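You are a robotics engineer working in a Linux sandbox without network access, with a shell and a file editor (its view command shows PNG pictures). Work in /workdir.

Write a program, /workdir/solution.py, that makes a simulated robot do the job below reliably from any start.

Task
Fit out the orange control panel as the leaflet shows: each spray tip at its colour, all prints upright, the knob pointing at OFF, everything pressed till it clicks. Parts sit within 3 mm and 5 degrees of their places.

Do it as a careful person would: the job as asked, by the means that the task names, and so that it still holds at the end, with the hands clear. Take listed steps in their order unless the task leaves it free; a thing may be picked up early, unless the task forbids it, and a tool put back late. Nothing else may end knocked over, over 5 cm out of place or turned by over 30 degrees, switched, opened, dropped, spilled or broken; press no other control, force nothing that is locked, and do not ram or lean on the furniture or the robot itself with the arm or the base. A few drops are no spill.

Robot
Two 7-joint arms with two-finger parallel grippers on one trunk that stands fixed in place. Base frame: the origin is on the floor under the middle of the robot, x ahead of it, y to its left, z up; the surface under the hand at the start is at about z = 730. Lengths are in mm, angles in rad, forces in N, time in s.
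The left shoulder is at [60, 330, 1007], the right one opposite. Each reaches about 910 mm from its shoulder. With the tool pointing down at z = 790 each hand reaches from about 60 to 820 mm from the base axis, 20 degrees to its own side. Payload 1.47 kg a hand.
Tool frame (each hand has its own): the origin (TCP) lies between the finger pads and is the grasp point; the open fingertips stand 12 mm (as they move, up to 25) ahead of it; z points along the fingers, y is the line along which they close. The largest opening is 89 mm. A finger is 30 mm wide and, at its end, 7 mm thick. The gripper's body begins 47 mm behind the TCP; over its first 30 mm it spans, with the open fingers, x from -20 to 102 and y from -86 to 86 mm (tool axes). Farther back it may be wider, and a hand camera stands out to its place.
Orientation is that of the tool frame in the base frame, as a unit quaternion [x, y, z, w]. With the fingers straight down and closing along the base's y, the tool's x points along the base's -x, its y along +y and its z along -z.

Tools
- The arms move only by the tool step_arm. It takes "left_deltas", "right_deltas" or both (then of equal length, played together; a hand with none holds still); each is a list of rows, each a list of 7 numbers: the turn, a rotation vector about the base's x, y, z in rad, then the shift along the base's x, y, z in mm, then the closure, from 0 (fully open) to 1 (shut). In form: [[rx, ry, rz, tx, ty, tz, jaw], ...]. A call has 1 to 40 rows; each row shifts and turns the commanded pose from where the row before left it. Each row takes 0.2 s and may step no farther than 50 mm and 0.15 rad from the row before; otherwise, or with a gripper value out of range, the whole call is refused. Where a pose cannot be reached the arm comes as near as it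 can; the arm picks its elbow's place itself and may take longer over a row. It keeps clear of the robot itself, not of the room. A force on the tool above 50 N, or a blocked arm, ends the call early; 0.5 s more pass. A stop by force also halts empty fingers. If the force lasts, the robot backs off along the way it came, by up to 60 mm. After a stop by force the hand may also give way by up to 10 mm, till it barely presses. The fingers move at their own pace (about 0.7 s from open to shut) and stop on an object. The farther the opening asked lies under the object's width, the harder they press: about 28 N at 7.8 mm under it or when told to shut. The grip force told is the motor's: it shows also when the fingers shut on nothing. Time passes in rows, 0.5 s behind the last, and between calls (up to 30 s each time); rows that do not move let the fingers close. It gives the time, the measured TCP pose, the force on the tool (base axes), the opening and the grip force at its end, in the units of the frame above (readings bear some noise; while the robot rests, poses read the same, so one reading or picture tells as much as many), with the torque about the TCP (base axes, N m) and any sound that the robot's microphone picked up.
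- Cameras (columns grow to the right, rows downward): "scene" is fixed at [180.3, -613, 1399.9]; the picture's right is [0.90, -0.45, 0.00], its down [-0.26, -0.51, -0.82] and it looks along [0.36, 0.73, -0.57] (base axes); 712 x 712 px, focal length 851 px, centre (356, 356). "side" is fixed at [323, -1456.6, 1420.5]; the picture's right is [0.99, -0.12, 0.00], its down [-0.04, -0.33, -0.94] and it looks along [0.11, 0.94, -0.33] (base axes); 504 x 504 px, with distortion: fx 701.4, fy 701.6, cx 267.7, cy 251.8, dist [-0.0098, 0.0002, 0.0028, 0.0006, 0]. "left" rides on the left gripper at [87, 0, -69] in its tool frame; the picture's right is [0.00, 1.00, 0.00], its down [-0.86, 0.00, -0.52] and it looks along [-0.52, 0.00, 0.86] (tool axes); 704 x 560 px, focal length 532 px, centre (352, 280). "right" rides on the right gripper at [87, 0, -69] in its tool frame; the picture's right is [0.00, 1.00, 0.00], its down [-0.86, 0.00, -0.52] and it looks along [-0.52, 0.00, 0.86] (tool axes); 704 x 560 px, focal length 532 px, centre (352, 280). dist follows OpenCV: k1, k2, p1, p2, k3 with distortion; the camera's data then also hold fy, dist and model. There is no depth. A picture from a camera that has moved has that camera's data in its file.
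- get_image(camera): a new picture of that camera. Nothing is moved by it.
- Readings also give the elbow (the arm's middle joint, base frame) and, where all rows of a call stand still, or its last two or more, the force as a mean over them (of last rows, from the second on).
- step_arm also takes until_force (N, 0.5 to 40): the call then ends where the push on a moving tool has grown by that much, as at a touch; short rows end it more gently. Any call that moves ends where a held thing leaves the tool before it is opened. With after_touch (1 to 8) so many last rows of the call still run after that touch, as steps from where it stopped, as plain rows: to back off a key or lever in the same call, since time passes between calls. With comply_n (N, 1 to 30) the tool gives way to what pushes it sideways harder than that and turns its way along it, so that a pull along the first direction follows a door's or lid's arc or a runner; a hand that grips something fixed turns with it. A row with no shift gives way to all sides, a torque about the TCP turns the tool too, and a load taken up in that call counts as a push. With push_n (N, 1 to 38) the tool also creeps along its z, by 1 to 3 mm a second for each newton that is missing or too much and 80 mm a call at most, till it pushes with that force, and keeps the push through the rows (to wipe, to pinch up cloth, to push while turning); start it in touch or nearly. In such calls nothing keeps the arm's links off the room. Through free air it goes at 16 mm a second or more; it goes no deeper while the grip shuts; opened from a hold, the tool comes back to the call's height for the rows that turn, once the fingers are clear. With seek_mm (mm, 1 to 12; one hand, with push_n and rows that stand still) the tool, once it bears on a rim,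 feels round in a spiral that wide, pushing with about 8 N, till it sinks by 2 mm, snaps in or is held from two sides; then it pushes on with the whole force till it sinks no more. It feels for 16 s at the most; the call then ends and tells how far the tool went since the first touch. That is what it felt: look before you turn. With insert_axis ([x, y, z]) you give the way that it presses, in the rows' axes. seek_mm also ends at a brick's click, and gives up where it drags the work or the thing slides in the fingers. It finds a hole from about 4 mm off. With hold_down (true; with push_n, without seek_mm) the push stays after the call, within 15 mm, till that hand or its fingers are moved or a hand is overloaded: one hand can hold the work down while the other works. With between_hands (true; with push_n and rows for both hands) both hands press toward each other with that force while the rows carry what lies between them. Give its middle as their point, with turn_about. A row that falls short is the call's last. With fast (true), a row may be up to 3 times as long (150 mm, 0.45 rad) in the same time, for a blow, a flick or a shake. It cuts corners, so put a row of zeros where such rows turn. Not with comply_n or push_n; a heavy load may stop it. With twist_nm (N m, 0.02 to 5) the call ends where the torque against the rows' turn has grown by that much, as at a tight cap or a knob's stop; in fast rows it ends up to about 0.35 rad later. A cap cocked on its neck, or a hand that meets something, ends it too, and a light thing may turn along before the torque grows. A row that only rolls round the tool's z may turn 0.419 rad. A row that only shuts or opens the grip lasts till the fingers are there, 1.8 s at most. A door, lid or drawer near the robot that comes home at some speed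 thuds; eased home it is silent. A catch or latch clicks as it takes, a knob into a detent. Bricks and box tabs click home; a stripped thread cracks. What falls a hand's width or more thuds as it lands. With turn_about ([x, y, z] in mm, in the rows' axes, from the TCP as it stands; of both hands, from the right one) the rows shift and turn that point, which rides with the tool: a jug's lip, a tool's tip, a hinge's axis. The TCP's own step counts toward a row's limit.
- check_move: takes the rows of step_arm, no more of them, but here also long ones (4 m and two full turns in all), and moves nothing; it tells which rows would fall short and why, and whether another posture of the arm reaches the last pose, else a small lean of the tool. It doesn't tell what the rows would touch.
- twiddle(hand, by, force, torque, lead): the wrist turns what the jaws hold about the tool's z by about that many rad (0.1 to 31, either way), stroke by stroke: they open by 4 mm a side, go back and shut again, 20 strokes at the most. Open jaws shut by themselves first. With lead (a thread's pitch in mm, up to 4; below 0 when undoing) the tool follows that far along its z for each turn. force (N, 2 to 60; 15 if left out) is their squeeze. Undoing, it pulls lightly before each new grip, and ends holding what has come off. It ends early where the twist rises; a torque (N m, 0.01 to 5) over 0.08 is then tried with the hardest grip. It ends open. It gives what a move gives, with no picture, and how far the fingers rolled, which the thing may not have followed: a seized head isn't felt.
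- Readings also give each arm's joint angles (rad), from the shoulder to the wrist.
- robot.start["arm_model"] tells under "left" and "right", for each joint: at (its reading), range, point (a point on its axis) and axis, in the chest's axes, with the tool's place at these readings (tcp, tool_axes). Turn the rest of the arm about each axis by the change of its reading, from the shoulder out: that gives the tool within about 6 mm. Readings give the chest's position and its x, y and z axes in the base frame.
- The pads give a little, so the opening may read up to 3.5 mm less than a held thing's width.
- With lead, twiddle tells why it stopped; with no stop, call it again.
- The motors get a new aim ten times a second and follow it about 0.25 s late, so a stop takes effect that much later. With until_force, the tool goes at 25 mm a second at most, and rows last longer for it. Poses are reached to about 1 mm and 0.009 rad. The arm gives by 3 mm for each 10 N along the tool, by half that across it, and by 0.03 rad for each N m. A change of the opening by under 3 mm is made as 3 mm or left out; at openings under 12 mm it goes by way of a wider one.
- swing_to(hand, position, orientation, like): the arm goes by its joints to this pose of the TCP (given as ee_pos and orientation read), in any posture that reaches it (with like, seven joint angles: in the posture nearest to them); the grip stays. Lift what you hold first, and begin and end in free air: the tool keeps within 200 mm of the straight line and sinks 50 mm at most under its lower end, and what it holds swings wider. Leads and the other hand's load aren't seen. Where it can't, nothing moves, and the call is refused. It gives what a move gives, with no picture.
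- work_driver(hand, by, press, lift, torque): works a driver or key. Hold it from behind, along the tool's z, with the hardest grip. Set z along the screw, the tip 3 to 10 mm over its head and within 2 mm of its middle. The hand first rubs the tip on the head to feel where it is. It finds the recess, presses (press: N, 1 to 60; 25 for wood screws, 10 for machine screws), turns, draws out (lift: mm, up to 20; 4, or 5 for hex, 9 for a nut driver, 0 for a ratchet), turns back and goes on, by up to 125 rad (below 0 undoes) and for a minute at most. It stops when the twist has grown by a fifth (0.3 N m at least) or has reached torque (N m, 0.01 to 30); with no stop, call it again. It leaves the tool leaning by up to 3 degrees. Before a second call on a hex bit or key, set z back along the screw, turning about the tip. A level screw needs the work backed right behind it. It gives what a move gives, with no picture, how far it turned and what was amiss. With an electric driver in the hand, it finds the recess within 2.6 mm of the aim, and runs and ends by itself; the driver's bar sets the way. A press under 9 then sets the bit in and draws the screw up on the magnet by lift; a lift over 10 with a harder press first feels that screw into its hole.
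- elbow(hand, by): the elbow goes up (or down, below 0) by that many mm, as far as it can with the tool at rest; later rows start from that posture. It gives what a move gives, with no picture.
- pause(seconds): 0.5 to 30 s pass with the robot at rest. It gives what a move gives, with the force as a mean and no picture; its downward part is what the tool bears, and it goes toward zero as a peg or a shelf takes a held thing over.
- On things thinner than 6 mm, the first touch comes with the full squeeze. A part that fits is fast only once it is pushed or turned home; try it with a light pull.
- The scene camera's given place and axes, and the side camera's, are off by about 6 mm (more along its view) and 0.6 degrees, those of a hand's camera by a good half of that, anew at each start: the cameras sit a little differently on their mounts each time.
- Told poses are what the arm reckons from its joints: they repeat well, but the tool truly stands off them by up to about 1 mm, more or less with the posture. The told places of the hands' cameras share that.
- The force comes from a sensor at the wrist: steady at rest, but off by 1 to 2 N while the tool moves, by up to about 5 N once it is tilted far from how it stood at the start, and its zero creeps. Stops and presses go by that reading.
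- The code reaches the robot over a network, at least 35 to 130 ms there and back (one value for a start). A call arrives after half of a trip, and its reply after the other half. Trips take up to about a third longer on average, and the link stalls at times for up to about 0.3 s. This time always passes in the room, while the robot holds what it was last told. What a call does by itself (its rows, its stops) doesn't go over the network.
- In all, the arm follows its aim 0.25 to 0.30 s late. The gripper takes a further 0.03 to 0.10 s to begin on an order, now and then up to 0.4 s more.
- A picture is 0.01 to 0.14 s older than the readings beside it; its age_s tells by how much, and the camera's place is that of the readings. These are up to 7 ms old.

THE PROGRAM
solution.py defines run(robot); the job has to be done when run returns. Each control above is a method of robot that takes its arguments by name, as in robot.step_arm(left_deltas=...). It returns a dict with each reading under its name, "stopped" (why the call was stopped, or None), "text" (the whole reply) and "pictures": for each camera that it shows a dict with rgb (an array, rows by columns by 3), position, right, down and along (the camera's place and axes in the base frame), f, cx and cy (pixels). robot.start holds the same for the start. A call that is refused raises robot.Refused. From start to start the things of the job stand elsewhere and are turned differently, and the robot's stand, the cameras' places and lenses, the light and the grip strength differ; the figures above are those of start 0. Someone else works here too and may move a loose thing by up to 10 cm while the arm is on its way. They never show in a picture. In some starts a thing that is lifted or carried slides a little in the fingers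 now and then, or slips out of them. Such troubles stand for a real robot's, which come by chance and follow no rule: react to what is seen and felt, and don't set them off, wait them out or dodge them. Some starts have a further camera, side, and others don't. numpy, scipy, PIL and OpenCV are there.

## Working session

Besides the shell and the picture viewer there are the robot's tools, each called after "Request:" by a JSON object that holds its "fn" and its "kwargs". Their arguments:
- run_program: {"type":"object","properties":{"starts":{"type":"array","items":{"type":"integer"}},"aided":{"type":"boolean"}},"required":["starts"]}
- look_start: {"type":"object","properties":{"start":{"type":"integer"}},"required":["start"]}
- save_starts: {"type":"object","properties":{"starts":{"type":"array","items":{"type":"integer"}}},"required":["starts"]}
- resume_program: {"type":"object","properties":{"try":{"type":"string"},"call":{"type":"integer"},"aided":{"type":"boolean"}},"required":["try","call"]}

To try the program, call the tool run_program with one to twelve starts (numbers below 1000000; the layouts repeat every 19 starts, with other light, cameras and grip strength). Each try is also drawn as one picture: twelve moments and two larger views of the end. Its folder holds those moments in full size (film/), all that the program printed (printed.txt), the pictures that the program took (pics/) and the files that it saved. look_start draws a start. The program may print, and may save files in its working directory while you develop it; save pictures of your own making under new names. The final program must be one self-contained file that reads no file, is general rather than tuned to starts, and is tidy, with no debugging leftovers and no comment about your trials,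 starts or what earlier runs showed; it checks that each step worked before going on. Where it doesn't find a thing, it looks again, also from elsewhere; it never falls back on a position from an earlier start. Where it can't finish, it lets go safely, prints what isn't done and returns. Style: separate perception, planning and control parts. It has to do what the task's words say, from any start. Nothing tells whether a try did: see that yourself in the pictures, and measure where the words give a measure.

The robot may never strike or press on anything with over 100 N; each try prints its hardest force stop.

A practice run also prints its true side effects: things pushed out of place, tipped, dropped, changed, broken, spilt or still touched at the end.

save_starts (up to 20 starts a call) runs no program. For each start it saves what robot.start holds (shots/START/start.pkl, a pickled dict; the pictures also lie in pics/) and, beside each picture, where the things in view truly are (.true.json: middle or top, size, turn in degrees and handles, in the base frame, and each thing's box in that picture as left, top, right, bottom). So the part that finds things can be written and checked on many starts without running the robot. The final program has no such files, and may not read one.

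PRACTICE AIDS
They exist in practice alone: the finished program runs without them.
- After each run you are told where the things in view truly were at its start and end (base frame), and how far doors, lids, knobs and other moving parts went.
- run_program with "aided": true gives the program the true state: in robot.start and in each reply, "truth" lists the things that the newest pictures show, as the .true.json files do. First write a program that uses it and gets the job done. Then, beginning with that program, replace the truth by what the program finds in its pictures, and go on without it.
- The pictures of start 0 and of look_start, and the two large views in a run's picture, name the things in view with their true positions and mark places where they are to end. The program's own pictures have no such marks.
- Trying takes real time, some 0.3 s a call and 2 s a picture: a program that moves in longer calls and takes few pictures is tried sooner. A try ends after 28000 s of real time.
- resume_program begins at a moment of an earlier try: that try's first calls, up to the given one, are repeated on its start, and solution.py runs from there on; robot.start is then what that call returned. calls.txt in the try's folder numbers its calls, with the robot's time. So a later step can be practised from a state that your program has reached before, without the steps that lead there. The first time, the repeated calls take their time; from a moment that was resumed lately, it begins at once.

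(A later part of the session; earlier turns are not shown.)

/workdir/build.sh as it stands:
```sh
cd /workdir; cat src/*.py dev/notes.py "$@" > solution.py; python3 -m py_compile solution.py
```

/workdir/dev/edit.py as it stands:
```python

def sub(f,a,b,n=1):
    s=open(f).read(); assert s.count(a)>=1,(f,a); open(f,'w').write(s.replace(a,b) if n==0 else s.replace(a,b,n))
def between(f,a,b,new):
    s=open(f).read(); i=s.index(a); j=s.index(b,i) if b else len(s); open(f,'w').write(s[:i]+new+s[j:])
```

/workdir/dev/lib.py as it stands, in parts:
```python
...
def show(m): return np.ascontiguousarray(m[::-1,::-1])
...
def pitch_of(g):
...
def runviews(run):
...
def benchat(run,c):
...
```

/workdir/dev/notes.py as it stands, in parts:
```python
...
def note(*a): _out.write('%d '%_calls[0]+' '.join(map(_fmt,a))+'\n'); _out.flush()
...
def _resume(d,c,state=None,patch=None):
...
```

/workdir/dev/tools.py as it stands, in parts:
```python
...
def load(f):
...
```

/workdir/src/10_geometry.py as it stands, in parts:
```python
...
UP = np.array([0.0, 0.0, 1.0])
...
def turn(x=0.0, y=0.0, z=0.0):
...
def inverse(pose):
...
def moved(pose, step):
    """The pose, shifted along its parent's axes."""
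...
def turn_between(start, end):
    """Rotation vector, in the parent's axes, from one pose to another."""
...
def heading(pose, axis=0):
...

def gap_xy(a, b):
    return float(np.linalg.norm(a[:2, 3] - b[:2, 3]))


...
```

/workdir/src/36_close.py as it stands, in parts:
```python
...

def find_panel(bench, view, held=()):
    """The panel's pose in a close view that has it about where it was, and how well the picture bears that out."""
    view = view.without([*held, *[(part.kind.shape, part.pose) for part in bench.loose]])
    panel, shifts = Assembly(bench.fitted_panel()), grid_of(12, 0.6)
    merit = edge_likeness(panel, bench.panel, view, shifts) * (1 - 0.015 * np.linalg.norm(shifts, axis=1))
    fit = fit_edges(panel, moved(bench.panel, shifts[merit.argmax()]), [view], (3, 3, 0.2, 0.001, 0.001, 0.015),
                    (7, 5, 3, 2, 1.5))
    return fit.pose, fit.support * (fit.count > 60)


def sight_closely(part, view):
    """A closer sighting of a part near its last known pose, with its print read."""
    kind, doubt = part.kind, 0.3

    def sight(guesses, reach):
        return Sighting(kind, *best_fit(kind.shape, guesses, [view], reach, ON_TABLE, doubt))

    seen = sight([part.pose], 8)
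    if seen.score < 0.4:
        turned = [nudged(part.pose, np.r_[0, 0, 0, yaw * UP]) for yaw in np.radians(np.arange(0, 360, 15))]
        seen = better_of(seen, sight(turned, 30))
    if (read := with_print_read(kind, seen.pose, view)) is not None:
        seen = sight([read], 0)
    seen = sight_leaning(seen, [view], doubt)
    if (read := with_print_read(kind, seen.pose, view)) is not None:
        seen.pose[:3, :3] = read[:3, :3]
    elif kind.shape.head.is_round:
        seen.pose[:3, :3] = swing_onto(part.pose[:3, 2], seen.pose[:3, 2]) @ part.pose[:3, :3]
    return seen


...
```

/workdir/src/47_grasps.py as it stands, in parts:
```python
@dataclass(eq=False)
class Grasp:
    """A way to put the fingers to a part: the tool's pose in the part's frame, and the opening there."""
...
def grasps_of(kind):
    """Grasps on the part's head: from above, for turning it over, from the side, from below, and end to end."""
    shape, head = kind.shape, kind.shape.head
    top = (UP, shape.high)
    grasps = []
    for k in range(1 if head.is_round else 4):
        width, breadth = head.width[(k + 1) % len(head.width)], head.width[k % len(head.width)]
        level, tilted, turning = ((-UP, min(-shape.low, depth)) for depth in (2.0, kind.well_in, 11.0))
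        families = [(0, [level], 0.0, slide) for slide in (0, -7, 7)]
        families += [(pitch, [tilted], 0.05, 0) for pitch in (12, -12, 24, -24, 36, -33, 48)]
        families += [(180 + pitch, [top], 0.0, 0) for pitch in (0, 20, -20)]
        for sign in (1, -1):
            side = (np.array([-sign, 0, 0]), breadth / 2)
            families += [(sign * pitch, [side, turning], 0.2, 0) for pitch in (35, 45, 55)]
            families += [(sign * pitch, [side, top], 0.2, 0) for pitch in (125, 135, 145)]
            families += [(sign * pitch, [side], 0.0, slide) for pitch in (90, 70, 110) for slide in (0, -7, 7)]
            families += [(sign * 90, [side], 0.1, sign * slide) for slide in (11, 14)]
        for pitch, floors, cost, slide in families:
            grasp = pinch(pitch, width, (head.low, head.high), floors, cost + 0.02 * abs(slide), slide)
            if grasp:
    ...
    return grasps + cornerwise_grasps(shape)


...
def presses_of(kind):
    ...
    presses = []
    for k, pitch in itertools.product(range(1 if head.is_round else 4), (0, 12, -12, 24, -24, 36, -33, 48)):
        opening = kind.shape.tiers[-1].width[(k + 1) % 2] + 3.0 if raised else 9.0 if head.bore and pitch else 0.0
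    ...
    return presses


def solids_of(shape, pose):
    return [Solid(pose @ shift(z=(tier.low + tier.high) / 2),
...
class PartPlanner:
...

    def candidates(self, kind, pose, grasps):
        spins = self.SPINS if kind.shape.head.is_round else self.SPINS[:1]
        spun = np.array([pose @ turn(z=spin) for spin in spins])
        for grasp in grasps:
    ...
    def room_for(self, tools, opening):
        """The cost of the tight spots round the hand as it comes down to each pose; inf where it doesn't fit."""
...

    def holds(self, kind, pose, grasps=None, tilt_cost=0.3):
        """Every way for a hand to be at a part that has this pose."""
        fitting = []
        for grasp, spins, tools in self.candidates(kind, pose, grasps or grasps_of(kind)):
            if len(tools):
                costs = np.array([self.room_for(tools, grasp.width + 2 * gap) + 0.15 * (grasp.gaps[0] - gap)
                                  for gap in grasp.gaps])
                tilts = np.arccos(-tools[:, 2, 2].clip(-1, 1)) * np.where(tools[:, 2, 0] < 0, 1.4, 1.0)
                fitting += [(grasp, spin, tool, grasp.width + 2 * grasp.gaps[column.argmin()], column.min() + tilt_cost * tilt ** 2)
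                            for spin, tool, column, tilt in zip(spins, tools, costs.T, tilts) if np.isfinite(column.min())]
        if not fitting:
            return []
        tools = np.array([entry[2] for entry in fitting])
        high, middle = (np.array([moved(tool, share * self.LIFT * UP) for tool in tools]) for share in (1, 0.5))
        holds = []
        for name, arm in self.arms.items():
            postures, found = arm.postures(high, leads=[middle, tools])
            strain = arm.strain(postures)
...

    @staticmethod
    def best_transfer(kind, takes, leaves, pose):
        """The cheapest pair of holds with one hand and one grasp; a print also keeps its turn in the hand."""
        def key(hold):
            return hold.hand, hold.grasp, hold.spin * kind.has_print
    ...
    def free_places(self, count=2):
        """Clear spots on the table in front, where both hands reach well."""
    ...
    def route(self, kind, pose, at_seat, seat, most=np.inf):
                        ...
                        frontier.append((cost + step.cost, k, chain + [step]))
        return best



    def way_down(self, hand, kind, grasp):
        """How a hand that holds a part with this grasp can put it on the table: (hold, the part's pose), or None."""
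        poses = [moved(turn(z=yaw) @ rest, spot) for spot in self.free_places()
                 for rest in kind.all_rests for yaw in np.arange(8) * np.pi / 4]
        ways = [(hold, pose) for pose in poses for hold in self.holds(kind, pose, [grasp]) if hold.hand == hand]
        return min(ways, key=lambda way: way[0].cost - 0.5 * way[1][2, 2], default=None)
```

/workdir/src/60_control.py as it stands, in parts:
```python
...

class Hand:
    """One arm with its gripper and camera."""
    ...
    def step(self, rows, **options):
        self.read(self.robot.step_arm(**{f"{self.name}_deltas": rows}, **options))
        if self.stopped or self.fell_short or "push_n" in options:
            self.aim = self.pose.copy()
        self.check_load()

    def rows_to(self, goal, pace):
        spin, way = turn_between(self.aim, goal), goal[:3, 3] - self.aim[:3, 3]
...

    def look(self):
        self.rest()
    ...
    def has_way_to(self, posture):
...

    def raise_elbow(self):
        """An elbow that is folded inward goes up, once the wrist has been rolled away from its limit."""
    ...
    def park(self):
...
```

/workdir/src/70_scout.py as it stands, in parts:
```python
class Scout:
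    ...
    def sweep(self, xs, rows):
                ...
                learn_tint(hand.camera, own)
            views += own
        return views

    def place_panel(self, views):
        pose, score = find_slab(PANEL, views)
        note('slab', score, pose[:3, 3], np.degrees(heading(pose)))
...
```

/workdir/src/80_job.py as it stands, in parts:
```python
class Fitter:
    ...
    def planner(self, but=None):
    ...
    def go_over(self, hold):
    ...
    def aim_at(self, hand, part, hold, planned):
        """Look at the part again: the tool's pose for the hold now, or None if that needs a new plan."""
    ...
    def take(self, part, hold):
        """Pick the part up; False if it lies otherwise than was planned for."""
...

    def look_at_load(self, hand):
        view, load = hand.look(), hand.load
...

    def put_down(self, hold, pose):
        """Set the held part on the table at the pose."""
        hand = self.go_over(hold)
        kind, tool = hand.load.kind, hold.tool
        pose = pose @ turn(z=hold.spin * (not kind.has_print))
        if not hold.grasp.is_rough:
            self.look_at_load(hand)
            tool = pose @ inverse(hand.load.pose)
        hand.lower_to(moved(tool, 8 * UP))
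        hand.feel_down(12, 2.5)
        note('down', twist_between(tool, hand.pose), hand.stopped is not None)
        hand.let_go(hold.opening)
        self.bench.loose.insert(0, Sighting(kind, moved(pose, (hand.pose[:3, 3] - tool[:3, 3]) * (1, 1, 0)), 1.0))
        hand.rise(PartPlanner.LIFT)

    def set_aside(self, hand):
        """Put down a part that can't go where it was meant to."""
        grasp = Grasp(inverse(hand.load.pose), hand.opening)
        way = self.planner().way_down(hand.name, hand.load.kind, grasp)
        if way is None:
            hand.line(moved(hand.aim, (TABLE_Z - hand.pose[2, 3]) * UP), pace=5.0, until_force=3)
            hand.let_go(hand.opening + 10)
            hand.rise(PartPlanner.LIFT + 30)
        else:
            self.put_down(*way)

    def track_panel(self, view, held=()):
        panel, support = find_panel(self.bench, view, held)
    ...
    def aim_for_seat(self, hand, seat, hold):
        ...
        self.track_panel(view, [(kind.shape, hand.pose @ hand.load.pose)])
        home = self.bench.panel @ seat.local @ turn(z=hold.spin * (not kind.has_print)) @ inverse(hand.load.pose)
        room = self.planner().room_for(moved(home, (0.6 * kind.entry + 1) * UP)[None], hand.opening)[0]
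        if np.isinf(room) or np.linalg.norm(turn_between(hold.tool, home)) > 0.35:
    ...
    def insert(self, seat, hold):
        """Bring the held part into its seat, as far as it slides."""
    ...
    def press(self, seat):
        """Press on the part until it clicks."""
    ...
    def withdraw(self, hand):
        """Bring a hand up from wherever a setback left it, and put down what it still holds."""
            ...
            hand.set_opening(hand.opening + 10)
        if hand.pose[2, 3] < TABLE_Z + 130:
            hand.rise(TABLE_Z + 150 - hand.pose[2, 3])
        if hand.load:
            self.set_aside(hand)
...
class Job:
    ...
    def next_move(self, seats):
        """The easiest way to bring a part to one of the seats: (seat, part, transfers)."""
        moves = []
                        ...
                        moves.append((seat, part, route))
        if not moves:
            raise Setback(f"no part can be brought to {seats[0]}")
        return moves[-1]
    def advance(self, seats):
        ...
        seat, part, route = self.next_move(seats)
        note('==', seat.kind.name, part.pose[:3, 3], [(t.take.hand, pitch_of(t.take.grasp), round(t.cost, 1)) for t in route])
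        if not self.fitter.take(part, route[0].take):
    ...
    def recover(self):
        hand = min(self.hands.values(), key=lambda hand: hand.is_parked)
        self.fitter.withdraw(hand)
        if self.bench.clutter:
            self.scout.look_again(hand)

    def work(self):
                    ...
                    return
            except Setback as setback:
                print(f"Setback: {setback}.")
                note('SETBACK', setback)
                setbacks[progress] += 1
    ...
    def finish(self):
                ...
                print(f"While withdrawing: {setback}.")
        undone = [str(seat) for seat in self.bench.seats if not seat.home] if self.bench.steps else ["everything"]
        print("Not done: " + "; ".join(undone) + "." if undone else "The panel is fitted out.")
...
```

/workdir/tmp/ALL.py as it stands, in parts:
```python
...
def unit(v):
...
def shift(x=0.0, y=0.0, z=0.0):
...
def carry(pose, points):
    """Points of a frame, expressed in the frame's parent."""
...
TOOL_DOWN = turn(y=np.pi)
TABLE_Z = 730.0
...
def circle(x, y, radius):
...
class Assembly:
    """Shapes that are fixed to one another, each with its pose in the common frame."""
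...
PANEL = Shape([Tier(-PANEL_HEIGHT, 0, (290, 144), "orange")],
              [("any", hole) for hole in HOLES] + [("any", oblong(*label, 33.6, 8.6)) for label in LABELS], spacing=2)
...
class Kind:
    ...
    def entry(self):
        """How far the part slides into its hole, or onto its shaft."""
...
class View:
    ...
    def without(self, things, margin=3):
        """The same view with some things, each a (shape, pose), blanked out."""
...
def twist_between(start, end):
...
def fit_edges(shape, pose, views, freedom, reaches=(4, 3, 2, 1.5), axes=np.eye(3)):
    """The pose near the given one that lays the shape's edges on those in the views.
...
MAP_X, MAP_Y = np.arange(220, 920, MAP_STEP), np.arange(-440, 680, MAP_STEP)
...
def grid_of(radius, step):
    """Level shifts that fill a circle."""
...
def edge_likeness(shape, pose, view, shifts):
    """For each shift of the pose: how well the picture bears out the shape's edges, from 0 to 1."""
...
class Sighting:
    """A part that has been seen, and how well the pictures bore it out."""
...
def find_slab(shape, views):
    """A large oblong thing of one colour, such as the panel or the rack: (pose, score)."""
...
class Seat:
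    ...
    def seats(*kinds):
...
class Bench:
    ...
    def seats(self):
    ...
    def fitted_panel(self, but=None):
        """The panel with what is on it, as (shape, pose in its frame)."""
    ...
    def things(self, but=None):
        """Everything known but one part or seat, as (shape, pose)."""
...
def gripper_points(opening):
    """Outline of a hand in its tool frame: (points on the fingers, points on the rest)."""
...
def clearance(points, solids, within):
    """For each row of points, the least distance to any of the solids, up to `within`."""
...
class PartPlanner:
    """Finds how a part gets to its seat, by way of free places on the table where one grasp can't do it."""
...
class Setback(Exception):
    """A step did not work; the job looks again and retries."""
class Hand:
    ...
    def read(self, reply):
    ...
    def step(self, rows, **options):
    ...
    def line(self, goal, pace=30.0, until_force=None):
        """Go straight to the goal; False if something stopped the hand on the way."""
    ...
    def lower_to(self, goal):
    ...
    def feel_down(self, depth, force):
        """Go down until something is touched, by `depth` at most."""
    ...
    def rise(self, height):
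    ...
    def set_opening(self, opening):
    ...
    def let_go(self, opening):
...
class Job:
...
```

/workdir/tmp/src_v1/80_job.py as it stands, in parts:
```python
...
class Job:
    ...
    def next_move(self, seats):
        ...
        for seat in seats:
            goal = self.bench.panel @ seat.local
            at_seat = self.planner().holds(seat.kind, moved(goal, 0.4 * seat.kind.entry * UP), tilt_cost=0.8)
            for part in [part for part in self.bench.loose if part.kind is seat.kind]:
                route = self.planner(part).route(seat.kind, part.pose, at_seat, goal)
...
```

View /workdir/runs/024_start24/film.png

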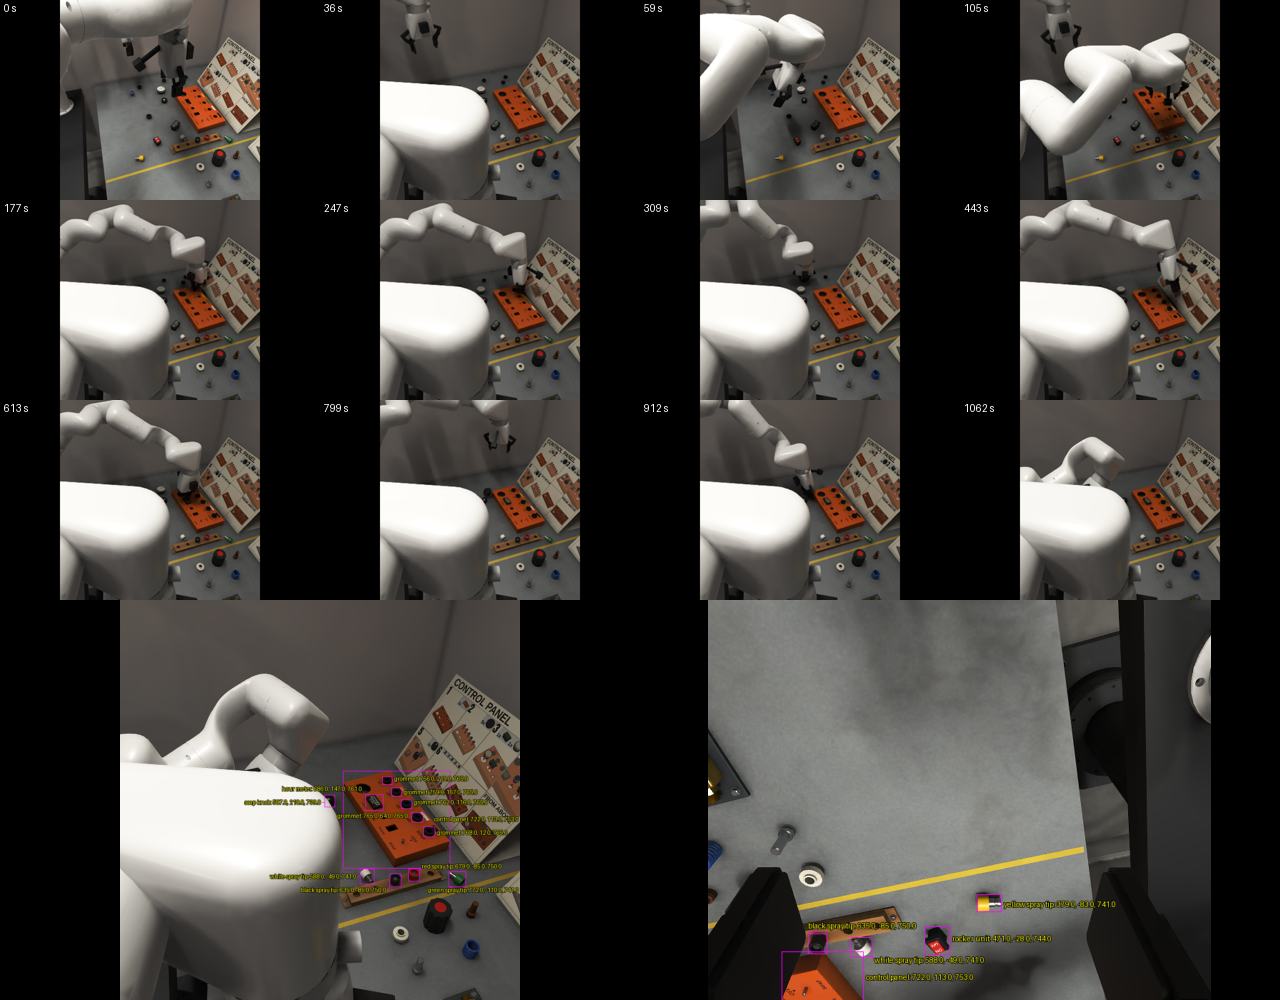

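```bash
cd /workdir; for s in 24 25 26 27 28 29; do echo "--- $s"; awk '$2=="=="{k=$3 " " $4; sub(/ \[.*/,"",k); match($0,/\[\(.*/); g=substr($0,RSTART,16)} $2=="hover"{printf "\n%s %s %s h%s %s", $1,k,g,$3,$4} $2=="touch"||$2=="push"||$2=="seek"{split($5,a,"|"); printf " | %s%s %s %s F%s %s %s",substr($2,1,1),$3,$4,a[1],$8,$9,$10}' runs/024_start$s/notes.txt | grep grommet; done
```

```text
--- 24
95 grommet [('left', 12, (1 h[-0.4 0.7 | t[-0.2 0.4 2.3 F[0.4 0.3 0.4]
148 grommet [('left', 12, (1 h[0.1 -0.9 | t[-0.1 -0.7 4.9 F[-0.3 0.6 0.3] | p[0.6 -0.4 2.4 F[-1.1 0.9 3.3]
201 grommet [('left', 24, (1 h[-0.2 -0.1 | t[0.3 -0.4 5.3 F[-0.6 0.3 0.3] | p[1.1 -0.4 5.1 F[-2.1 0.8 4.9] | s[-2.7 -1.4 1.5 F[-0.3 0.6 7.9]
256 grommet [('left', 24, (1 h[0.1 -0.2 | t[0.3 0.0 2.6 F[-0.3 0.8 0.3]
311 grommet [('left', 24, (1 h[-0.3 -0.2 | t[0.2 -0.1 1.7 F[-1.2 0.5 3.0]
--- 25
99 grommet [('left', 0, (1. h[0.4 0.6 | t[0.6 0.1 2.3 F[-0.2 0.0 0.5]
151 grommet [('left', 0, (1. h[0.0 -0.8 | t[0.2 0.0 1.6 F[0.4 0.2 1.8]
202 grommet [('left', 0, (1. h[-0.3 0.8 | t[0.1 0.3 1.3 F[0.0 -0.1 2.2]
253 grommet [('left', 0, (1. h[0.2 -0.1 | t[0.1 -0.1 4.3 F[0.0 -0.2 0.3] | p[0.3 -0.3 0.5 F[-1.3 0.3 3.8]
313 grommet [('left', -24, ( h[-0.5 -0.3 | t[-0.2 -0.4 0.9 F[-0.1 -0.1 1.6]
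--- 26
95 grommet [('left', 0, (1. h[0.1 0.1 | t[0.6 0.1 1.9 F[0.3 -0.4 1.8]
151 grommet [('left', 0, (1. h[-0.5 0.4 | t[0.0 -0.4 1.4 F[0.2 -0.4 0.5]
198 grommet [('left', 0, (1. h[-0.1 0.1 | t[0.0 0.1 1.6 F[0.3 -0.1 0.5]
248 grommet [('left', -12, ( h[-0.3 0.7 | t[-0.2 0.4 1.6 F[-0.9 0.1 2.4]
293 grommet [('left', -24, ( h[-0.0 0.2 | t[0.5 -0.3 5.0 F[-0.3 -0.4 0.5] | p[1.1 -0.8 4.9 F[-2.2 0.1 5.5] | s[-1.1 -1.7 0.6 F[-0.5 -0.1 8.0]
--- 27
101 grommet [('left', 0, (1. h[-0.3 -0.6 | t[0.2 -0.1 4.8 F[1.0 -0.2 0.6] | p[1.1 -0.3 4.3 F[-1.1 -0.4 5.3] | s[3.3 1.9 4.5 F[0.1 -0.5 8.3] | s[6.3 4.7 4.6 F[-0.0 -0.5 8.4]
219 grommet [('left', 0, (1. h[-0.5 -0.3 | t[-0.4 -0.3 3.2 F[0.5 -0.5 0.9]
269 grommet [('left', 0, (1. h[-0.7 -0.7 | t[-0.0 -0.5 4.6 F[0.1 -0.8 0.3] | p[1.5 -0.7 3.4 F[-1.5 -0.4 4.9]
321 grommet [('left', 12, (1 h[-0.0 -0.1 | t[-0.0 -0.4 2.4 F[0.6 -1.4 0.9]
378 grommet [('left', 12, (1 h[-0.6 0.7 | t[-0.5 0.5 1.1 F[0.5 -1.1 1.8]
493 grommet [('left', 12, (1 h[-0.2 0.1 | t[-0.2 0.1 2.6 F[0.4 -1.7 1.5]
--- 28
96 grommet [('left', 0, (1. h[0.1 0.1 | t[0.2 -0.2 5.1 F[0.2 -0.2 0.1] | p[1.5 -0.2 1.8 F[-1.1 0.2 3.6]
155 grommet [('left', 0, (1. h[-0.7 -0.2 | t[-0.1 -0.2 2.3 F[0.4 -0.3 0.5]
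282 grommet [('left', 0, (1. h[-0.6 -0.3 | t[-0.2 0.0 1.3 F[0.2 -0.3 0.2]
338 grommet [('left', 12, (1 h[0.1 -0.8 | t[0.5 -0.2 4.8 F[1.2 -0.6 0.0] | p[1.3 -0.4 4.7 F[-0.1 -0.1 5.1] | s[1.3 2.7 1.4 F[1.1 -0.8 7.7]
392 grommet [('left', -12, ( h[0.1 0.3 | t[0.3 -0.1 1.6 F[1.6 -0.5 0.6]
--- 29
177 grommet [('left', 0, (1. h[0.1 0.5 | t[0.2 0.6 5.3 F[-0.1 0.1 0.1] | p[0.1 0.9 3.3 F[-2.0 0.6 5.4]
230 grommet [('left', 0, (1. h[0.3 -0.5 | t[0.5 -0.6 1.4 F[0.1 0.4 0.5]
275 grommet [('left', 0, (1. h[-0.2 0.2 | t[0.2 -0.0 2.0 F[0.3 0.3 1.2]
320 grommet [('left', 0, (1. h[0.1 0.2 | t[0.3 -0.1 1.6 F[0.6 0.4 1.3]
376 grommet [('left', -24, ( h[0.2 -0.5 | t[-0.2 -0.3 1.2 F[0.3 0.9 0.1]
```

```bash
cd /workdir; cat > tmp/ed1.py <<'E'
exec(open('/workdir/dev/edit.py').read())
sub('src/10_geometry.py','''def gap_xy(a, b):''','''def spun_like(pose, other):
    """The pose, turned about its own z as near to the other as it goes."""
    return pose @ turn(z=heading(inverse(pose) @ other))


def gap_xy(a, b):''')
between('src/36_close.py','def find_panel','def sight_closely','''def find_panel(bench, view, held=()):
    """The panel's pose in a close view that has it about where it was, and how well the picture bears that out."""
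    view = view.without([*held, *[(part.kind.shape, part.pose) for part in bench.loose]])
    panel = Assembly(bench.fitted_panel())

    def search(yaw, shifts):
        guess = bench.panel @ turn(z=yaw)
        merit = edge_likeness(panel, guess, view, shifts) * (1 - 0.012 * np.linalg.norm(shifts, axis=1))
        fit = fit_edges(panel, moved(guess, shifts[merit.argmax()]), [view], (3, 3, 0.2, 0.001, 0.001, 0.015),
                        (7, 5, 3, 2, 1.5))
        return fit.pose, fit.support * (fit.count > 60)

    found = [search(0, grid_of(12, 0.6))]
    if found[0][1] < 0.4:
        found += [search(yaw, grid_of(24, 0.7)) for yaw in np.radians((-4, -2, 0, 2, 4))]
    return max(found, key=lambda entry: entry[1])


''')
between('src/80_job.py','    def put_down','    def set_aside','''    def put_down(self, hold, pose):
        """Set the held part on the table at the pose."""
        hand = self.go_over(hold)
        kind, tool = hand.load.kind, hold.tool
        if not hold.grasp.is_rough:
            self.look_at_load(hand)
            exact = spun_like(pose, tool @ hand.load.pose) @ inverse(hand.load.pose)
            if np.linalg.norm(turn_between(tool, exact)) < 0.3:
                tool = exact
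        pose = spun_like(pose, tool @ hand.load.pose)
        hand.lower_to(moved(tool, 14 * UP))
        hand.feel_down(18, 2.5)
        note('down', twist_between(tool, hand.pose), hand.stopped is not None)
        hand.let_go(hold.opening)
        self.bench.loose.insert(0, Sighting(kind, moved(pose, (hand.pose[:3, 3] - tool[:3, 3]) * (1, 1, 0)), 1.0))
        hand.rise(PartPlanner.LIFT)

''')
sub('src/80_job.py','''        home = self.bench.panel @ seat.local @ turn(z=hold.spin * (not kind.has_print)) @ inverse(hand.load.pose)
''','''        goal = self.bench.panel @ seat.local
        home = (goal if kind.has_print else spun_like(goal, hold.tool @ hand.load.pose)) @ inverse(hand.load.pose)
''')
E
python3 tmp/ed1.py; cat > tmp/f2.py <<'E'
exec(open('/workdir/dev/lib.py').read())
g=runviews('024_start27')
b,arms=benchat('024_start27',108); v=g(108); L=g.loads[108]
t=time.time(); p,s=find_panel(b,v,[(L.kind.shape,v.tool@L.pose)]); print(s,twist_between(b.panel,p),time.time()-t)
b2,_=benchat('024_start27',190); print(twist_between(b.panel,b2.panel))
g=runviews('024_start24')
for c in (586,591):
    print(g(c).tool)
E
python3 tmp/f2.py; cat tmp/c4.py
```

```text
0.6614353438257821 [ 2.42  4.77  0.22  0.   -0.    0.  ] 0.06019854545593262
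[ 1.8   3.56 -0.09  0.    0.   -0.  ]
[[  0.34   0.86   0.37 420.2 ]
 [  0.58  -0.5    0.64  47.3 ]
 [  0.74   0.    -0.67 876.7 ]
 [  0.     0.     0.     1.  ]]
[[ -0.09   0.99  -0.1  336.1 ]
 [  0.68   0.14   0.72  46.5 ]
 [  0.73  -0.    -0.69 876.6 ]
 [  0.     0.     0.     1.  ]]
exec(open('dev/lib.py').read())
for s in map(int,sys.argv[1:]):
    b,arms=loadbench(s); steps=leaflet_steps(TIP_COLOURS); b.steps=steps; t=time.time(); out=[]
    for step in steps:
        todo=list(step)
        while todo:
            for seat in todo:
                k=seat.kind; goal=b.panel@seat.local
                at=PartPlanner(arms,b).holds(k,moved(goal,0.4*k.entry*UP),tilt_cost=0.8); best=None
                for part in [p for p in b.loose if p.kind is k]:
                    r=PartPlanner(arms,b,part).route(k,part.pose,at,goal)
                    if r: best=r,part; break
                if best: break
            if not best: out.append('FAIL '+str([(x.kind.name,) for x in todo])+f' at={len(at)}'); break
            r,part=best; b.loose.remove(part); seat.filled=True; todo.remove(seat)
            pr=PartPlanner(arms,b,seat).holds(k,goal,presses_of(k)); pr=min(pr,key=lambda h:h.cost+h.grasp.cost,default=None)
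            out.append(k.name[:3]+':'+'>'.join(f'{x.take.hand[0]}{pitch_of(x.take.grasp)}' for x in r)+'(%.1f)'%sum(x.cost for x in r)+('' if pr and pitch_of(pr.grasp)==0 else f'p{pitch_of(pr.grasp) if pr else "NONE"}'))
    print(s,' '.join(out),'%.0fs'%(time.time()-t),flush=True)
```

```bash
cd /workdir; cat > tmp/ed2.py <<'E'
exec(open('/workdir/dev/edit.py').read())
f='src/47_grasps.py'
sub(f,'''def solids_of(shape, pose):''','''@cache
def shoving_grasps():
    """The shut fingers, just over the table, with a flat side toward y."""
    grasps = []
    for flip, pitch in itertools.product((0, np.pi), PITCHES):
        tool = turn(z=flip) @ turn(y=np.radians(pitch)) @ TOOL_DOWN
        x, _, z = carry(tool, gripper_points(0.0)[0]).T
        grasps.append(Grasp(moved(tool, (-x[z < z.min() + 14].mean(), 0, 2.5 - z.min())), 0.0, gaps=(0.0,)))
    return grasps


def solids_of(shape, pose):''')
sub(f,'''range(1 if head.is_round else 4), (0, 12, -12, 24, -24, 36, -33, 48)):''','''range(1 if head.is_round else 4), PITCHES):''')
sub(f,'''for pitch in (12, -12, 24, -24, 36, -33, 48)]''','''for pitch in PITCHES if pitch]''')
sub(f,'''@dataclass(eq=False)
class Grasp:''','''PITCHES = (0, 12, -12, 24, -24, 36, -33, 48)


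@dataclass(eq=False)
class Grasp:''')
sub(f,'''    def candidates(self, kind, pose, grasps):
        spins = self.SPINS if kind.shape.head.is_round else self.SPINS[:1]
''','''    @staticmethod
    def candidates(pose, grasps, spins):
        """Each grasp with those spins, and tool poses, at which it comes from above and clears the table."""
''')
between(f,'    def holds(self','        if not fitting','''    def holds(self, kind, pose, grasps=None, tilt_cost=0.3):
        """Every way for a hand to be at a part that has this pose."""
        spins = self.SPINS if kind.shape.head.is_round else self.SPINS[:1]
        return self.holds_among(self.candidates(pose, grasps or grasps_of(kind), spins), tilt_cost)

    def holds_among(self, candidates, tilt_cost=0.3):
        """The candidates for which a hand has room and reach."""
        fitting = []
        for grasp, spins, tools in candidates:
            if len(tools):
                costs = np.array([self.room_for(tools, grasp.width + 2 * gap) + 0.15 * (grasp.gaps[0] - gap)
                                  for gap in grasp.gaps])
                tilts = np.arccos(-tools[:, 2, 2].clip(-1, 1)) * np.where(tools[:, 2, 0] < 0, 1.4, 1.0)
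                openings = grasp.width + 2 * np.take(grasp.gaps, costs.argmin(0))
                entries = zip(spins, tools, openings, costs.min(0) + tilt_cost * tilts ** 2)
                fitting += [(grasp, *entry) for entry in entries if np.isfinite(entry[-1])]
''')
between(f,'''        return best



    def way_down''',None,'''        return best

    def way_down(self, hand, kind, grasp):
        """How a hand that holds a part with this grasp can put it on the table: (hold, the part's pose), or None."""
        poses = [moved(turn(z=yaw) @ rest, spot) for spot in self.free_places()
                 for rest in kind.all_rests for yaw in np.arange(8) * np.pi / 4]
        ways = [(hold, pose) for pose in poses for hold in self.holds(kind, pose, [grasp]) if hold.hand == hand]
        return min(ways, key=lambda way: way[0].cost - 0.5 * way[1][2, 2], default=None)

    def shoves_along(self, part, way):
        """The transfers by which the shut fingers slide the part in a direction, by 20 mm more each."""
        rim = carry(part.pose, part.kind.shape.rim_points[::3])
        behind = part.middle + (((rim - part.middle) @ way).min() - 17) * way
        start = shift(*behind[:2], TABLE_Z) @ turn(z=np.arctan2(-way[0], way[1]))
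        gaps = clearance(rim + np.arange(0, 125, 5)[:, None, None] * way,
                         [*self.solids, self.bench.clutter, self.bench.room], 5)
        takes = self.holds_among(self.candidates(start, shoving_grasps(), self.SPINS[:1]))
        for length in range(20, 101, 20):
            if not takes or gaps[:length // 5 + 4].min() < gaps[0] - 1:
                return
            end = moved(start, (length + 8) * way)
            leaves = self.holds_among(self.candidates(end, {hold.grasp for hold in takes}, self.SPINS[:1]))
            takes = [take for take in takes if any((take.hand, take.grasp) == (to.hand, to.grasp) for to in leaves)]
            if takes:
                yield self.best_transfer(part.kind, takes, leaves, moved(part.pose, length * way))

    def shove(self, part):
        """The best way to slide a part from a tight place to where the fingers fit round it, or None."""
        least, options = 2 * len(self.holds(part.kind, part.pose)), []
        for angle in self.SPINS:
            for transfer in self.shoves_along(part, turn(z=angle)[:3, 0]):
                count = len(self.holds(part.kind, transfer.pose))
                if count > least:
                    options.append((transfer.cost + gap_xy(part.pose, transfer.pose) / 100 + 5 / count, transfer))
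        return min(options, key=lambda option: option[0])[1] if options else None
''')
f='src/80_job.py'
sub(f,'''    def look_at_load(self, hand):''','''    def shove(self, part, transfer):
        """Slide the part over the table with the shut fingers."""
        self.hands[transfer.take.hand].set_opening(0)
        hand, way = self.go_over(transfer.take), transfer.leave.tool[:3, 3] - transfer.take.tool[:3, 3]
        planned = part.pose
        tool = self.aim_at(hand, part, transfer.take, planned)
        if tool is not None:
            hand.lower_to(tool)
            hand.line(moved(tool, way), pace=4.0, until_force=5)
            note('shoved', twist_between(tool, hand.pose), hand.force)
            part.pose = moved(transfer.pose, (hand.pose[:3, 3] - transfer.leave.tool[:3, 3]) * (1, 1, 0))
            hand.line(moved(hand.aim, -5 * unit(way)))
            hand.rise(PartPlanner.LIFT)

    def look_at_load(self, hand):''')
between(f,'''        if not moves:
            raise Setback(f"no part can''','''        note('==', seat''','''        return moves[-1] if moves else None

    def free_a_part(self, seats):
        """Slide one of the seats' parts out of a place where it can't be taken."""
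        for part in [part for part in self.bench.loose if any(seat.kind is part.kind for seat in seats)]:
            if transfer := self.fitter.planner(part).shove(part):
                note('== shove', part.kind.name, part.pose[:3, 3], transfer.pose[:3, 3], transfer.take.hand, pitch_of(transfer.take.grasp))
                self.fitter.shove(part, transfer)
                return
        raise Setback(f"no part can be brought to {seats[0]}")

    def advance(self, seats):
        """One move toward filling the seats of a step."""
        if started := [seat for seat in seats if seat.filled]:
            self.fitter.press(started[0])
        elif move := self.next_move(seats):
            self.bring(*move)
        else:
            self.free_a_part(seats)

    def bring(self, seat, part, route):
        """The first transfer of the part's route to the seat."""
''')
sub(f,'''"""The easiest way to bring a part to one of the seats: (seat, part, transfers)."""''','''"""The easiest way to bring a part to one of the seats: (seat, part, transfers), or None."""''')
E
python3 tmp/ed2.py; cat > tmp/f3.py <<'E'
exec(open('/workdir/dev/lib.py').read())
b,arms=benchat('024_start28',1026)
p=b.loose[0]; t=time.time()
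P=PartPlanner(arms,b,p)
for a in P.SPINS:
    for T in P.shoves_along(p,turn(z=a)[:3,0]): print(round(np.degrees(a)),T.pose[:3,3],T.take.hand,pitch_of(T.take.grasp),round(T.cost,2),len(P.holds(p.kind,T.pose)))
t=time.time(); T=P.shove(p); print(T.pose,T.take.tool,time.time()-t)
E
python3 tmp/f3.py
```

```text
60 [789.74   6.03 740.95] left 24 1.82 0
60 [799.74  23.35 740.95] left 24 1.8 0
75 [784.91   8.03 740.95] left 24 1.73 0
75 [790.09  27.35 740.95] left 24 1.72 1
75 [795.27  46.67 740.95] left 24 1.58 3
75 [800.44  65.99 740.95] left 24 1.54 8
90 [779.74   8.71 740.95] right 24 1.64 0
90 [779.74  28.71 740.95] right 24 1.69 0
240 [769.74 -28.61 740.95] left 24 1.59 0
255 [774.56 -30.61 740.95] left 24 1.66 0
270 [779.74 -31.29 740.95] left 24 1.86 0
[[ -0.     0.09  -1.   800.44]
 [ -0.    -1.    -0.09  65.99]
 [ -1.     0.     0.   740.95]
 [  0.     0.     0.     1.  ]] [[  0.88  -0.26   0.39 768.36]
 [ -0.24  -0.97  -0.11 -40.67]
 [  0.41   0.    -0.91 760.64]
 [  0.     0.     0.     1.  ]] 22.166353702545166
```

```bash
cd /workdir; cat > tmp/f3.py <<'E'
exec(open('/workdir/dev/lib.py').read())
b,arms=benchat('024_start28',1026)
p=b.loose[0]; t=time.time()
P=PartPlanner(arms,b,p)
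way=np.array([0,-1.,0]); rim=carry(p.pose,p.kind.shape.rim_points[::3])
for s in ([*P.solids],[b.clutter],[b.room]): print(clearance(rim+np.arange(0,125,5)[:,None,None]*way,s,20))
for d in range(0,100,10): print(d,len(P.holds(p.kind,moved(p.pose,d*way))), len(P.holds_among(P.candidates(shift(779,-11+20-d,730),shoving_grasps(),[0]*1 and P.SPINS[:1]))))
im=show(np.uint8(np.clip(b.clutter.gaps[2],0,25)*10)); im=cv2.cvtColor(im,cv2.COLOR_GRAY2BGR)
for sh,q in b.things():
    for w in carry(q,sh.rim_points): cv2.circle(im,(int((MAP_Y[-1]-w[1])/2),int((MAP_X[-1]-w[0])/2)),0,(0,0,255),-1)
cv2.imwrite('tmp/m1.jpg',cv2.resize(im,None,fx=2,fy=2))
E
python3 tmp/f3.py
```

```text
[12.77 12.59 13.49 15.98 19.26 20.   20.   17.22 14.23 12.37 11.77 11.31 10.92 10.69 10.68 10.68 10.68 10.67 10.67 10.67 10.98 12.86 15.82 19.44 20.  ]
[20. 20. 20. 20. 20. 20. 20. 20. 20. 20. 20. 20. 20. 20. 20. 20. 20. 20. 20. 20. 20. 20. 20. 20. 20.]
[20. 20. 20. 20. 20. 20. 20. 20. 20. 20. 20. 20. 20. 20. 20. 20. 20. 20. 20. 20. 20. 20. 20. 20. 20.]
0 0 2
10 0 0
20 0 2
30 0 0
40 10 2
50 10 8
60 12 8
70 10 8
80 10 7
90 6 6
```

View /workdir/tmp/m1.jpg

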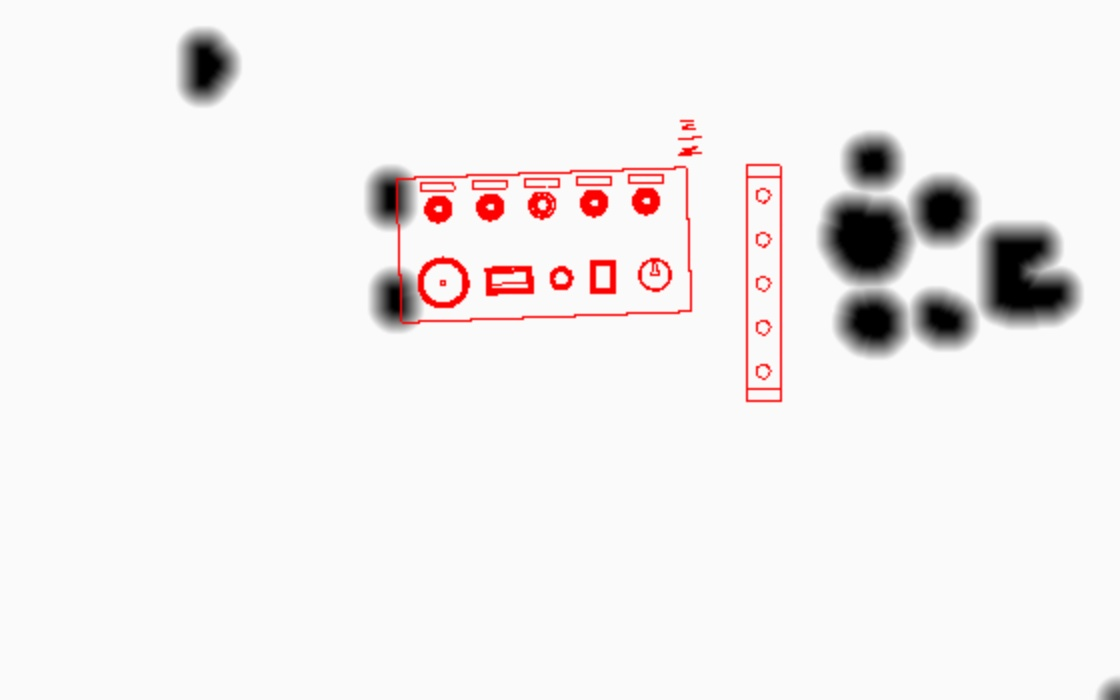

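```bash
cd /workdir; cat > tmp/ed3.py <<'E'
exec(open('/workdir/dev/edit.py').read())
f='src/47_grasps.py'
between(f,'''    for flip, pitch in itertools.product((0, np.pi), PITCHES)''','''    return grasps


def solids_of''','''    for flip, pitch, aside in itertools.product((0, np.pi), PITCHES, (0, -8, 8)):
        tool = turn(z=flip) @ turn(y=np.radians(pitch)) @ TOOL_DOWN
        x, _, z = carry(tool, gripper_points(0.0)[0]).T
        step = (aside - x[z < z.min() + 14].mean(), 0, 2.5 - z.min())
        grasps.append(Grasp(moved(tool, step), 0.0, 0.03 * abs(aside), (0.0,)))
''')
E
python3 tmp/ed3.py; cat > tmp/f3.py <<'E'
exec(open('/workdir/dev/lib.py').read())
b,arms=benchat('024_start28',1026)
p=b.loose[0]; t=time.time()
P=PartPlanner(arms,b,p)
t=time.time(); T=P.shove(p); print(T.pose,T.take.tool,T.take.hand,T.cost,time.time()-t)
E
python3 tmp/f3.py; cat > dev/exp.py <<'E'
Job.MOST_SETBACKS=2; _resume('024_start28', 964)
E
sh build.sh dev/exp.py
```

```text
[[ -0.     0.09  -1.   779.74]
 [ -0.    -1.    -0.09 -71.29]
 [ -1.     0.     0.   740.95]
 [  0.     0.     0.     1.  ]] [[  0.81  -0.     0.59 783.75]
 [ -0.    -1.    -0.    15.43]
 [  0.59   0.    -0.81 760.83]
 [  0.     0.     0.     1.  ]] right 1.8680783169763575 39.1037380695343
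```

```bash
cd /workdir; cat > tmp/ed4.py <<'E'
exec(open('/workdir/dev/edit.py').read())
f='src/80_job.py'
between(f,'    def set_aside','    def track_panel','''    def set_aside(self, hand):
        """Put down a part that can't go where it was meant to."""
        grasp = Grasp(inverse(hand.load.pose), hand.opening)
        if way := self.planner().way_down(hand.name, hand.load.kind, grasp):
            self.put_down(*way)
        else:
            hand.leave_below()

''')
sub(f,'''        if hand.pose[2, 3] < TABLE_Z + 130:
            hand.rise(TABLE_Z + 150 - hand.pose[2, 3])
''','''        hand.get_clear()
''')
between(f,'''            try:
                self.fitter.withdraw(hand)
                hand.park()''','''        undone =''','''            for action in (self.fitter.withdraw, Hand.leave_below, Hand.park):
                try:
                    action(hand)
                except TROUBLES as trouble:
                    print(f"While withdrawing: {trouble}.")
''')
sub(f,'''            except Setback as setback:
                print(f"Setback: {setback}.")
                note('SETBACK', setback)''','''            except TROUBLES as trouble:
                print(f"Setback: {trouble}.")
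                note('SETBACK', repr(trouble), '' if isinstance(trouble, Setback) else __import__('traceback').format_exc())''')
f='src/60_control.py'
sub(f,'''class Hand:''','''TROUBLES = (Setback, ValueError, cv2.error)


class Hand:''')
sub(f,'''        self.read(self.robot.step_arm(**{f"{self.name}_deltas": rows}, **options))
''','''        try:
            self.read(self.robot.step_arm(**{f"{self.name}_deltas": rows}, **options))
        except self.robot.Refused as refusal:
            self.aim = self.pose.copy()
            raise Setback(f"a move of the {self.name} hand was refused") from refusal
''')
sub(f,'''    def look(self):''','''    def leave_below(self):
        """Set what the hand holds, if anything, on whatever lies under it."""
        if self.load:
            self.line(moved(self.aim, (TABLE_Z - self.pose[2, 3]) * UP), pace=5.0, until_force=3)
            self.let_go(self.opening + 10)
            self.get_clear()

    def look(self):''')
sub(f,'''    def raise_elbow(self):''','''    def get_clear(self):
        """Go up into free air, and higher still until the arm has a way back to its rest."""
        if self.pose[2, 3] < TABLE_Z + 130:
            self.rise(TABLE_Z + 150 - self.pose[2, 3])
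        for _ in range(3):
            if not self.has_way_to(self.planner.rest_posture):
                self.rise(60)

    def raise_elbow(self):''')
sub('src/70_scout.py','''    def place_panel(self, views):
        pose, score = find_slab(PANEL, views)''','''    def place_panel(self, views):
        pose, score = find_slab(PANEL, views)''')
sub('src/70_scout.py','''            views += own
        return views
''','''            views += own
        if not views:
            raise Setback("no hand can get a view of the bench")
        return views
''')
E
python3 tmp/ed4.py; sh build.sh dev/exp.py
```

```text
(no output)
```

Request:
{"fn": "resume_program", "kwargs": {"try": "024_start28", "call": 964}}

```text
start 28: the program ran to its end; ended at 2003 s after 171 calls; force stops 0; side effects: none; picture: runs/025_start28/film.png
truly, at the start (base frame, mm): control panel middle [663.0, 129.0, 753.0], turned -86.0 degrees; grommet middle [520.0, -11.0, 737.0], turned 77.0 degrees; red spray tip middle [684.0, -117.0, 741.0], turned -73.0 degrees; grommet middle [773.0, 257.0, 737.0], turned 2.0 degrees; yellow spray tip middle [415.0, 2.0, 741.0], turned 2.0 degrees; grommet middle [533.0, 111.0, 737.0], turned 118.0 degrees; green spray tip middle [780.0, -10.0, 741.0], turned 8.0 degrees; grommet middle [687.0, 326.0, 737.0], turned 164.0 degrees; white spray tip middle [590.0, -123.0, 741.0], turned 42.0 degrees; grommet middle [530.0, 318.0, 737.0], turned -139.0 degrees; black spray tip middle [633.0, -118.0, 741.0], turned -21.0 degrees; pressure gauge middle [421.0, -67.0, 743.0], turned -53.0 degrees; hour meter middle [435.0, 69.0, 742.0], turned 123.0 degrees; blue indicator middle [377.0, 302.0, 741.0], turned -180.0 degrees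; rocker unit middle [435.0, 264.0, 744.0], turned -74.0 degrees; soap knob middle [526.0, 228.0, 739.0], turned -119.0 degrees
truly, at the end (base frame, mm): control panel middle [673.0, 134.0, 753.0], turned -88.0 degrees; grommet middle [709.0, 239.0, 765.0], turned 174.0 degrees; red spray tip middle [709.0, 239.0, 772.0], turned 75.0 degrees; grommet middle [714.0, 83.0, 765.0], turned -71.0 degrees; yellow spray tip middle [711.0, 187.0, 772.0], turned -177.0 degrees; grommet middle [711.0, 187.0, 765.0], turned -179.0 degrees; green spray tip middle [763.0, 117.0, 741.0], turned 104.0 degrees; grommet middle [713.0, 135.0, 765.0], turned 143.0 degrees; white spray tip middle [714.0, 83.0, 772.0], turned 167.0 degrees; grommet middle [716.0, 31.0, 765.0], turned 54.0 degrees; black spray tip middle [716.0, 31.0, 772.0], turned -91.0 degrees; pressure gauge middle [635.0, 234.0, 762.0], turned -88.0 degrees; hour meter middle [637.0, 168.0, 761.0], turned -88.0 degrees; blue indicator middle [639.0, 116.0, 766.0], turned -102.0 degrees; rocker unit middle [641.0, 74.0, 763.0], turned -88.0 degrees; soap knob middle [642.0, 23.0, 774.0], turned -88.0 degrees
Setback: no part can be brought to the green tip at (0, 40) on the panel.
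Setback: no part can be brought to the green tip at (0, 40) on the panel.
Setback: no part can be brought to the green tip at (0, 40) on the panel.
Not done: the green tip at (0, 40) on the panel.
```

```bash
cd /workdir; cat runs/025_start28/notes.txt | cut -c1-200; ls runs/025_start28/pics | head -5
```

```text
964 == shove green tip [779.7 -11.3 740.9] [800.4 66.0 740.9] left 24
969 seen 0.60 [-1.2 1.4 0.0|-0.0 0.1 4.3]
971 shoved [11.8 43.8 3.1|-0.1 -0.3 0.0] [1.7 0.6 1.4]
973 == green tip [790.5 25.5 740.9] [('left', -70, (1.5)), ('left', -35, (2.2))]
977 seen 0.54 [-7.0 0.2 0.0|0.0 0.0 2.1]
978 == shove green tip [783.5 25.7 741.0] [793.8 64.3 741.0] left 24
982 seen 0.56 [-0.5 -0.0 -0.0|-0.0 0.0 -0.4]
984 shoved [12.7 46.5 0.2|-0.2 0.0 0.3] [1.6 0.4 0.8]
986 == green tip [793.4 64.5 741.0] [('left', -70, (1.4)), ('left', -35, (2.2))]
990 seen 0.50 [-18.7 3.3 -0.0|0.0 -0.0 4.3]
991 == shove green tip [774.7 67.8 740.9] [774.7 107.8 740.9] left 24
995 seen 0.57 [0.2 0.0 -0.0|-0.0 0.1 -0.1]
997 shoved [-0.2 47.9 -0.0|0.1 0.2 0.2] [1.2 0.4 1.1]
999 == green tip [774.7 107.7 740.9] [('left', 'E22', (3.6)), ('right', -35, (2.2))]
1004 seen 0.51 [-12.3 9.7 0.0|0.0 -0.0 1.6]
1005 SETBACK Setback('no part can be brought to the green tip at (0, 40) on the panel') 
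1051 slab 0.63 [672.9 133.9 763.5] -87.75
1068 stock [('green tip', 0.43, [763.0, 118.0, 741.0])] []
1068 SETBACK Setback('no part can be brought to the green tip at (0, 40) on the panel') 
1117 slab 0.61 [673.0 133.2 763.8] -88.00
1134 stock [('green tip', 0.43, [763.0, 118.0, 741.0])] []
1134 SETBACK Setback('no part can be brought to the green tip at (0, 40) on the panel') 
1029_left.json
1029_left.png
1037_left.json
1037_left.png
1043_left.json
```

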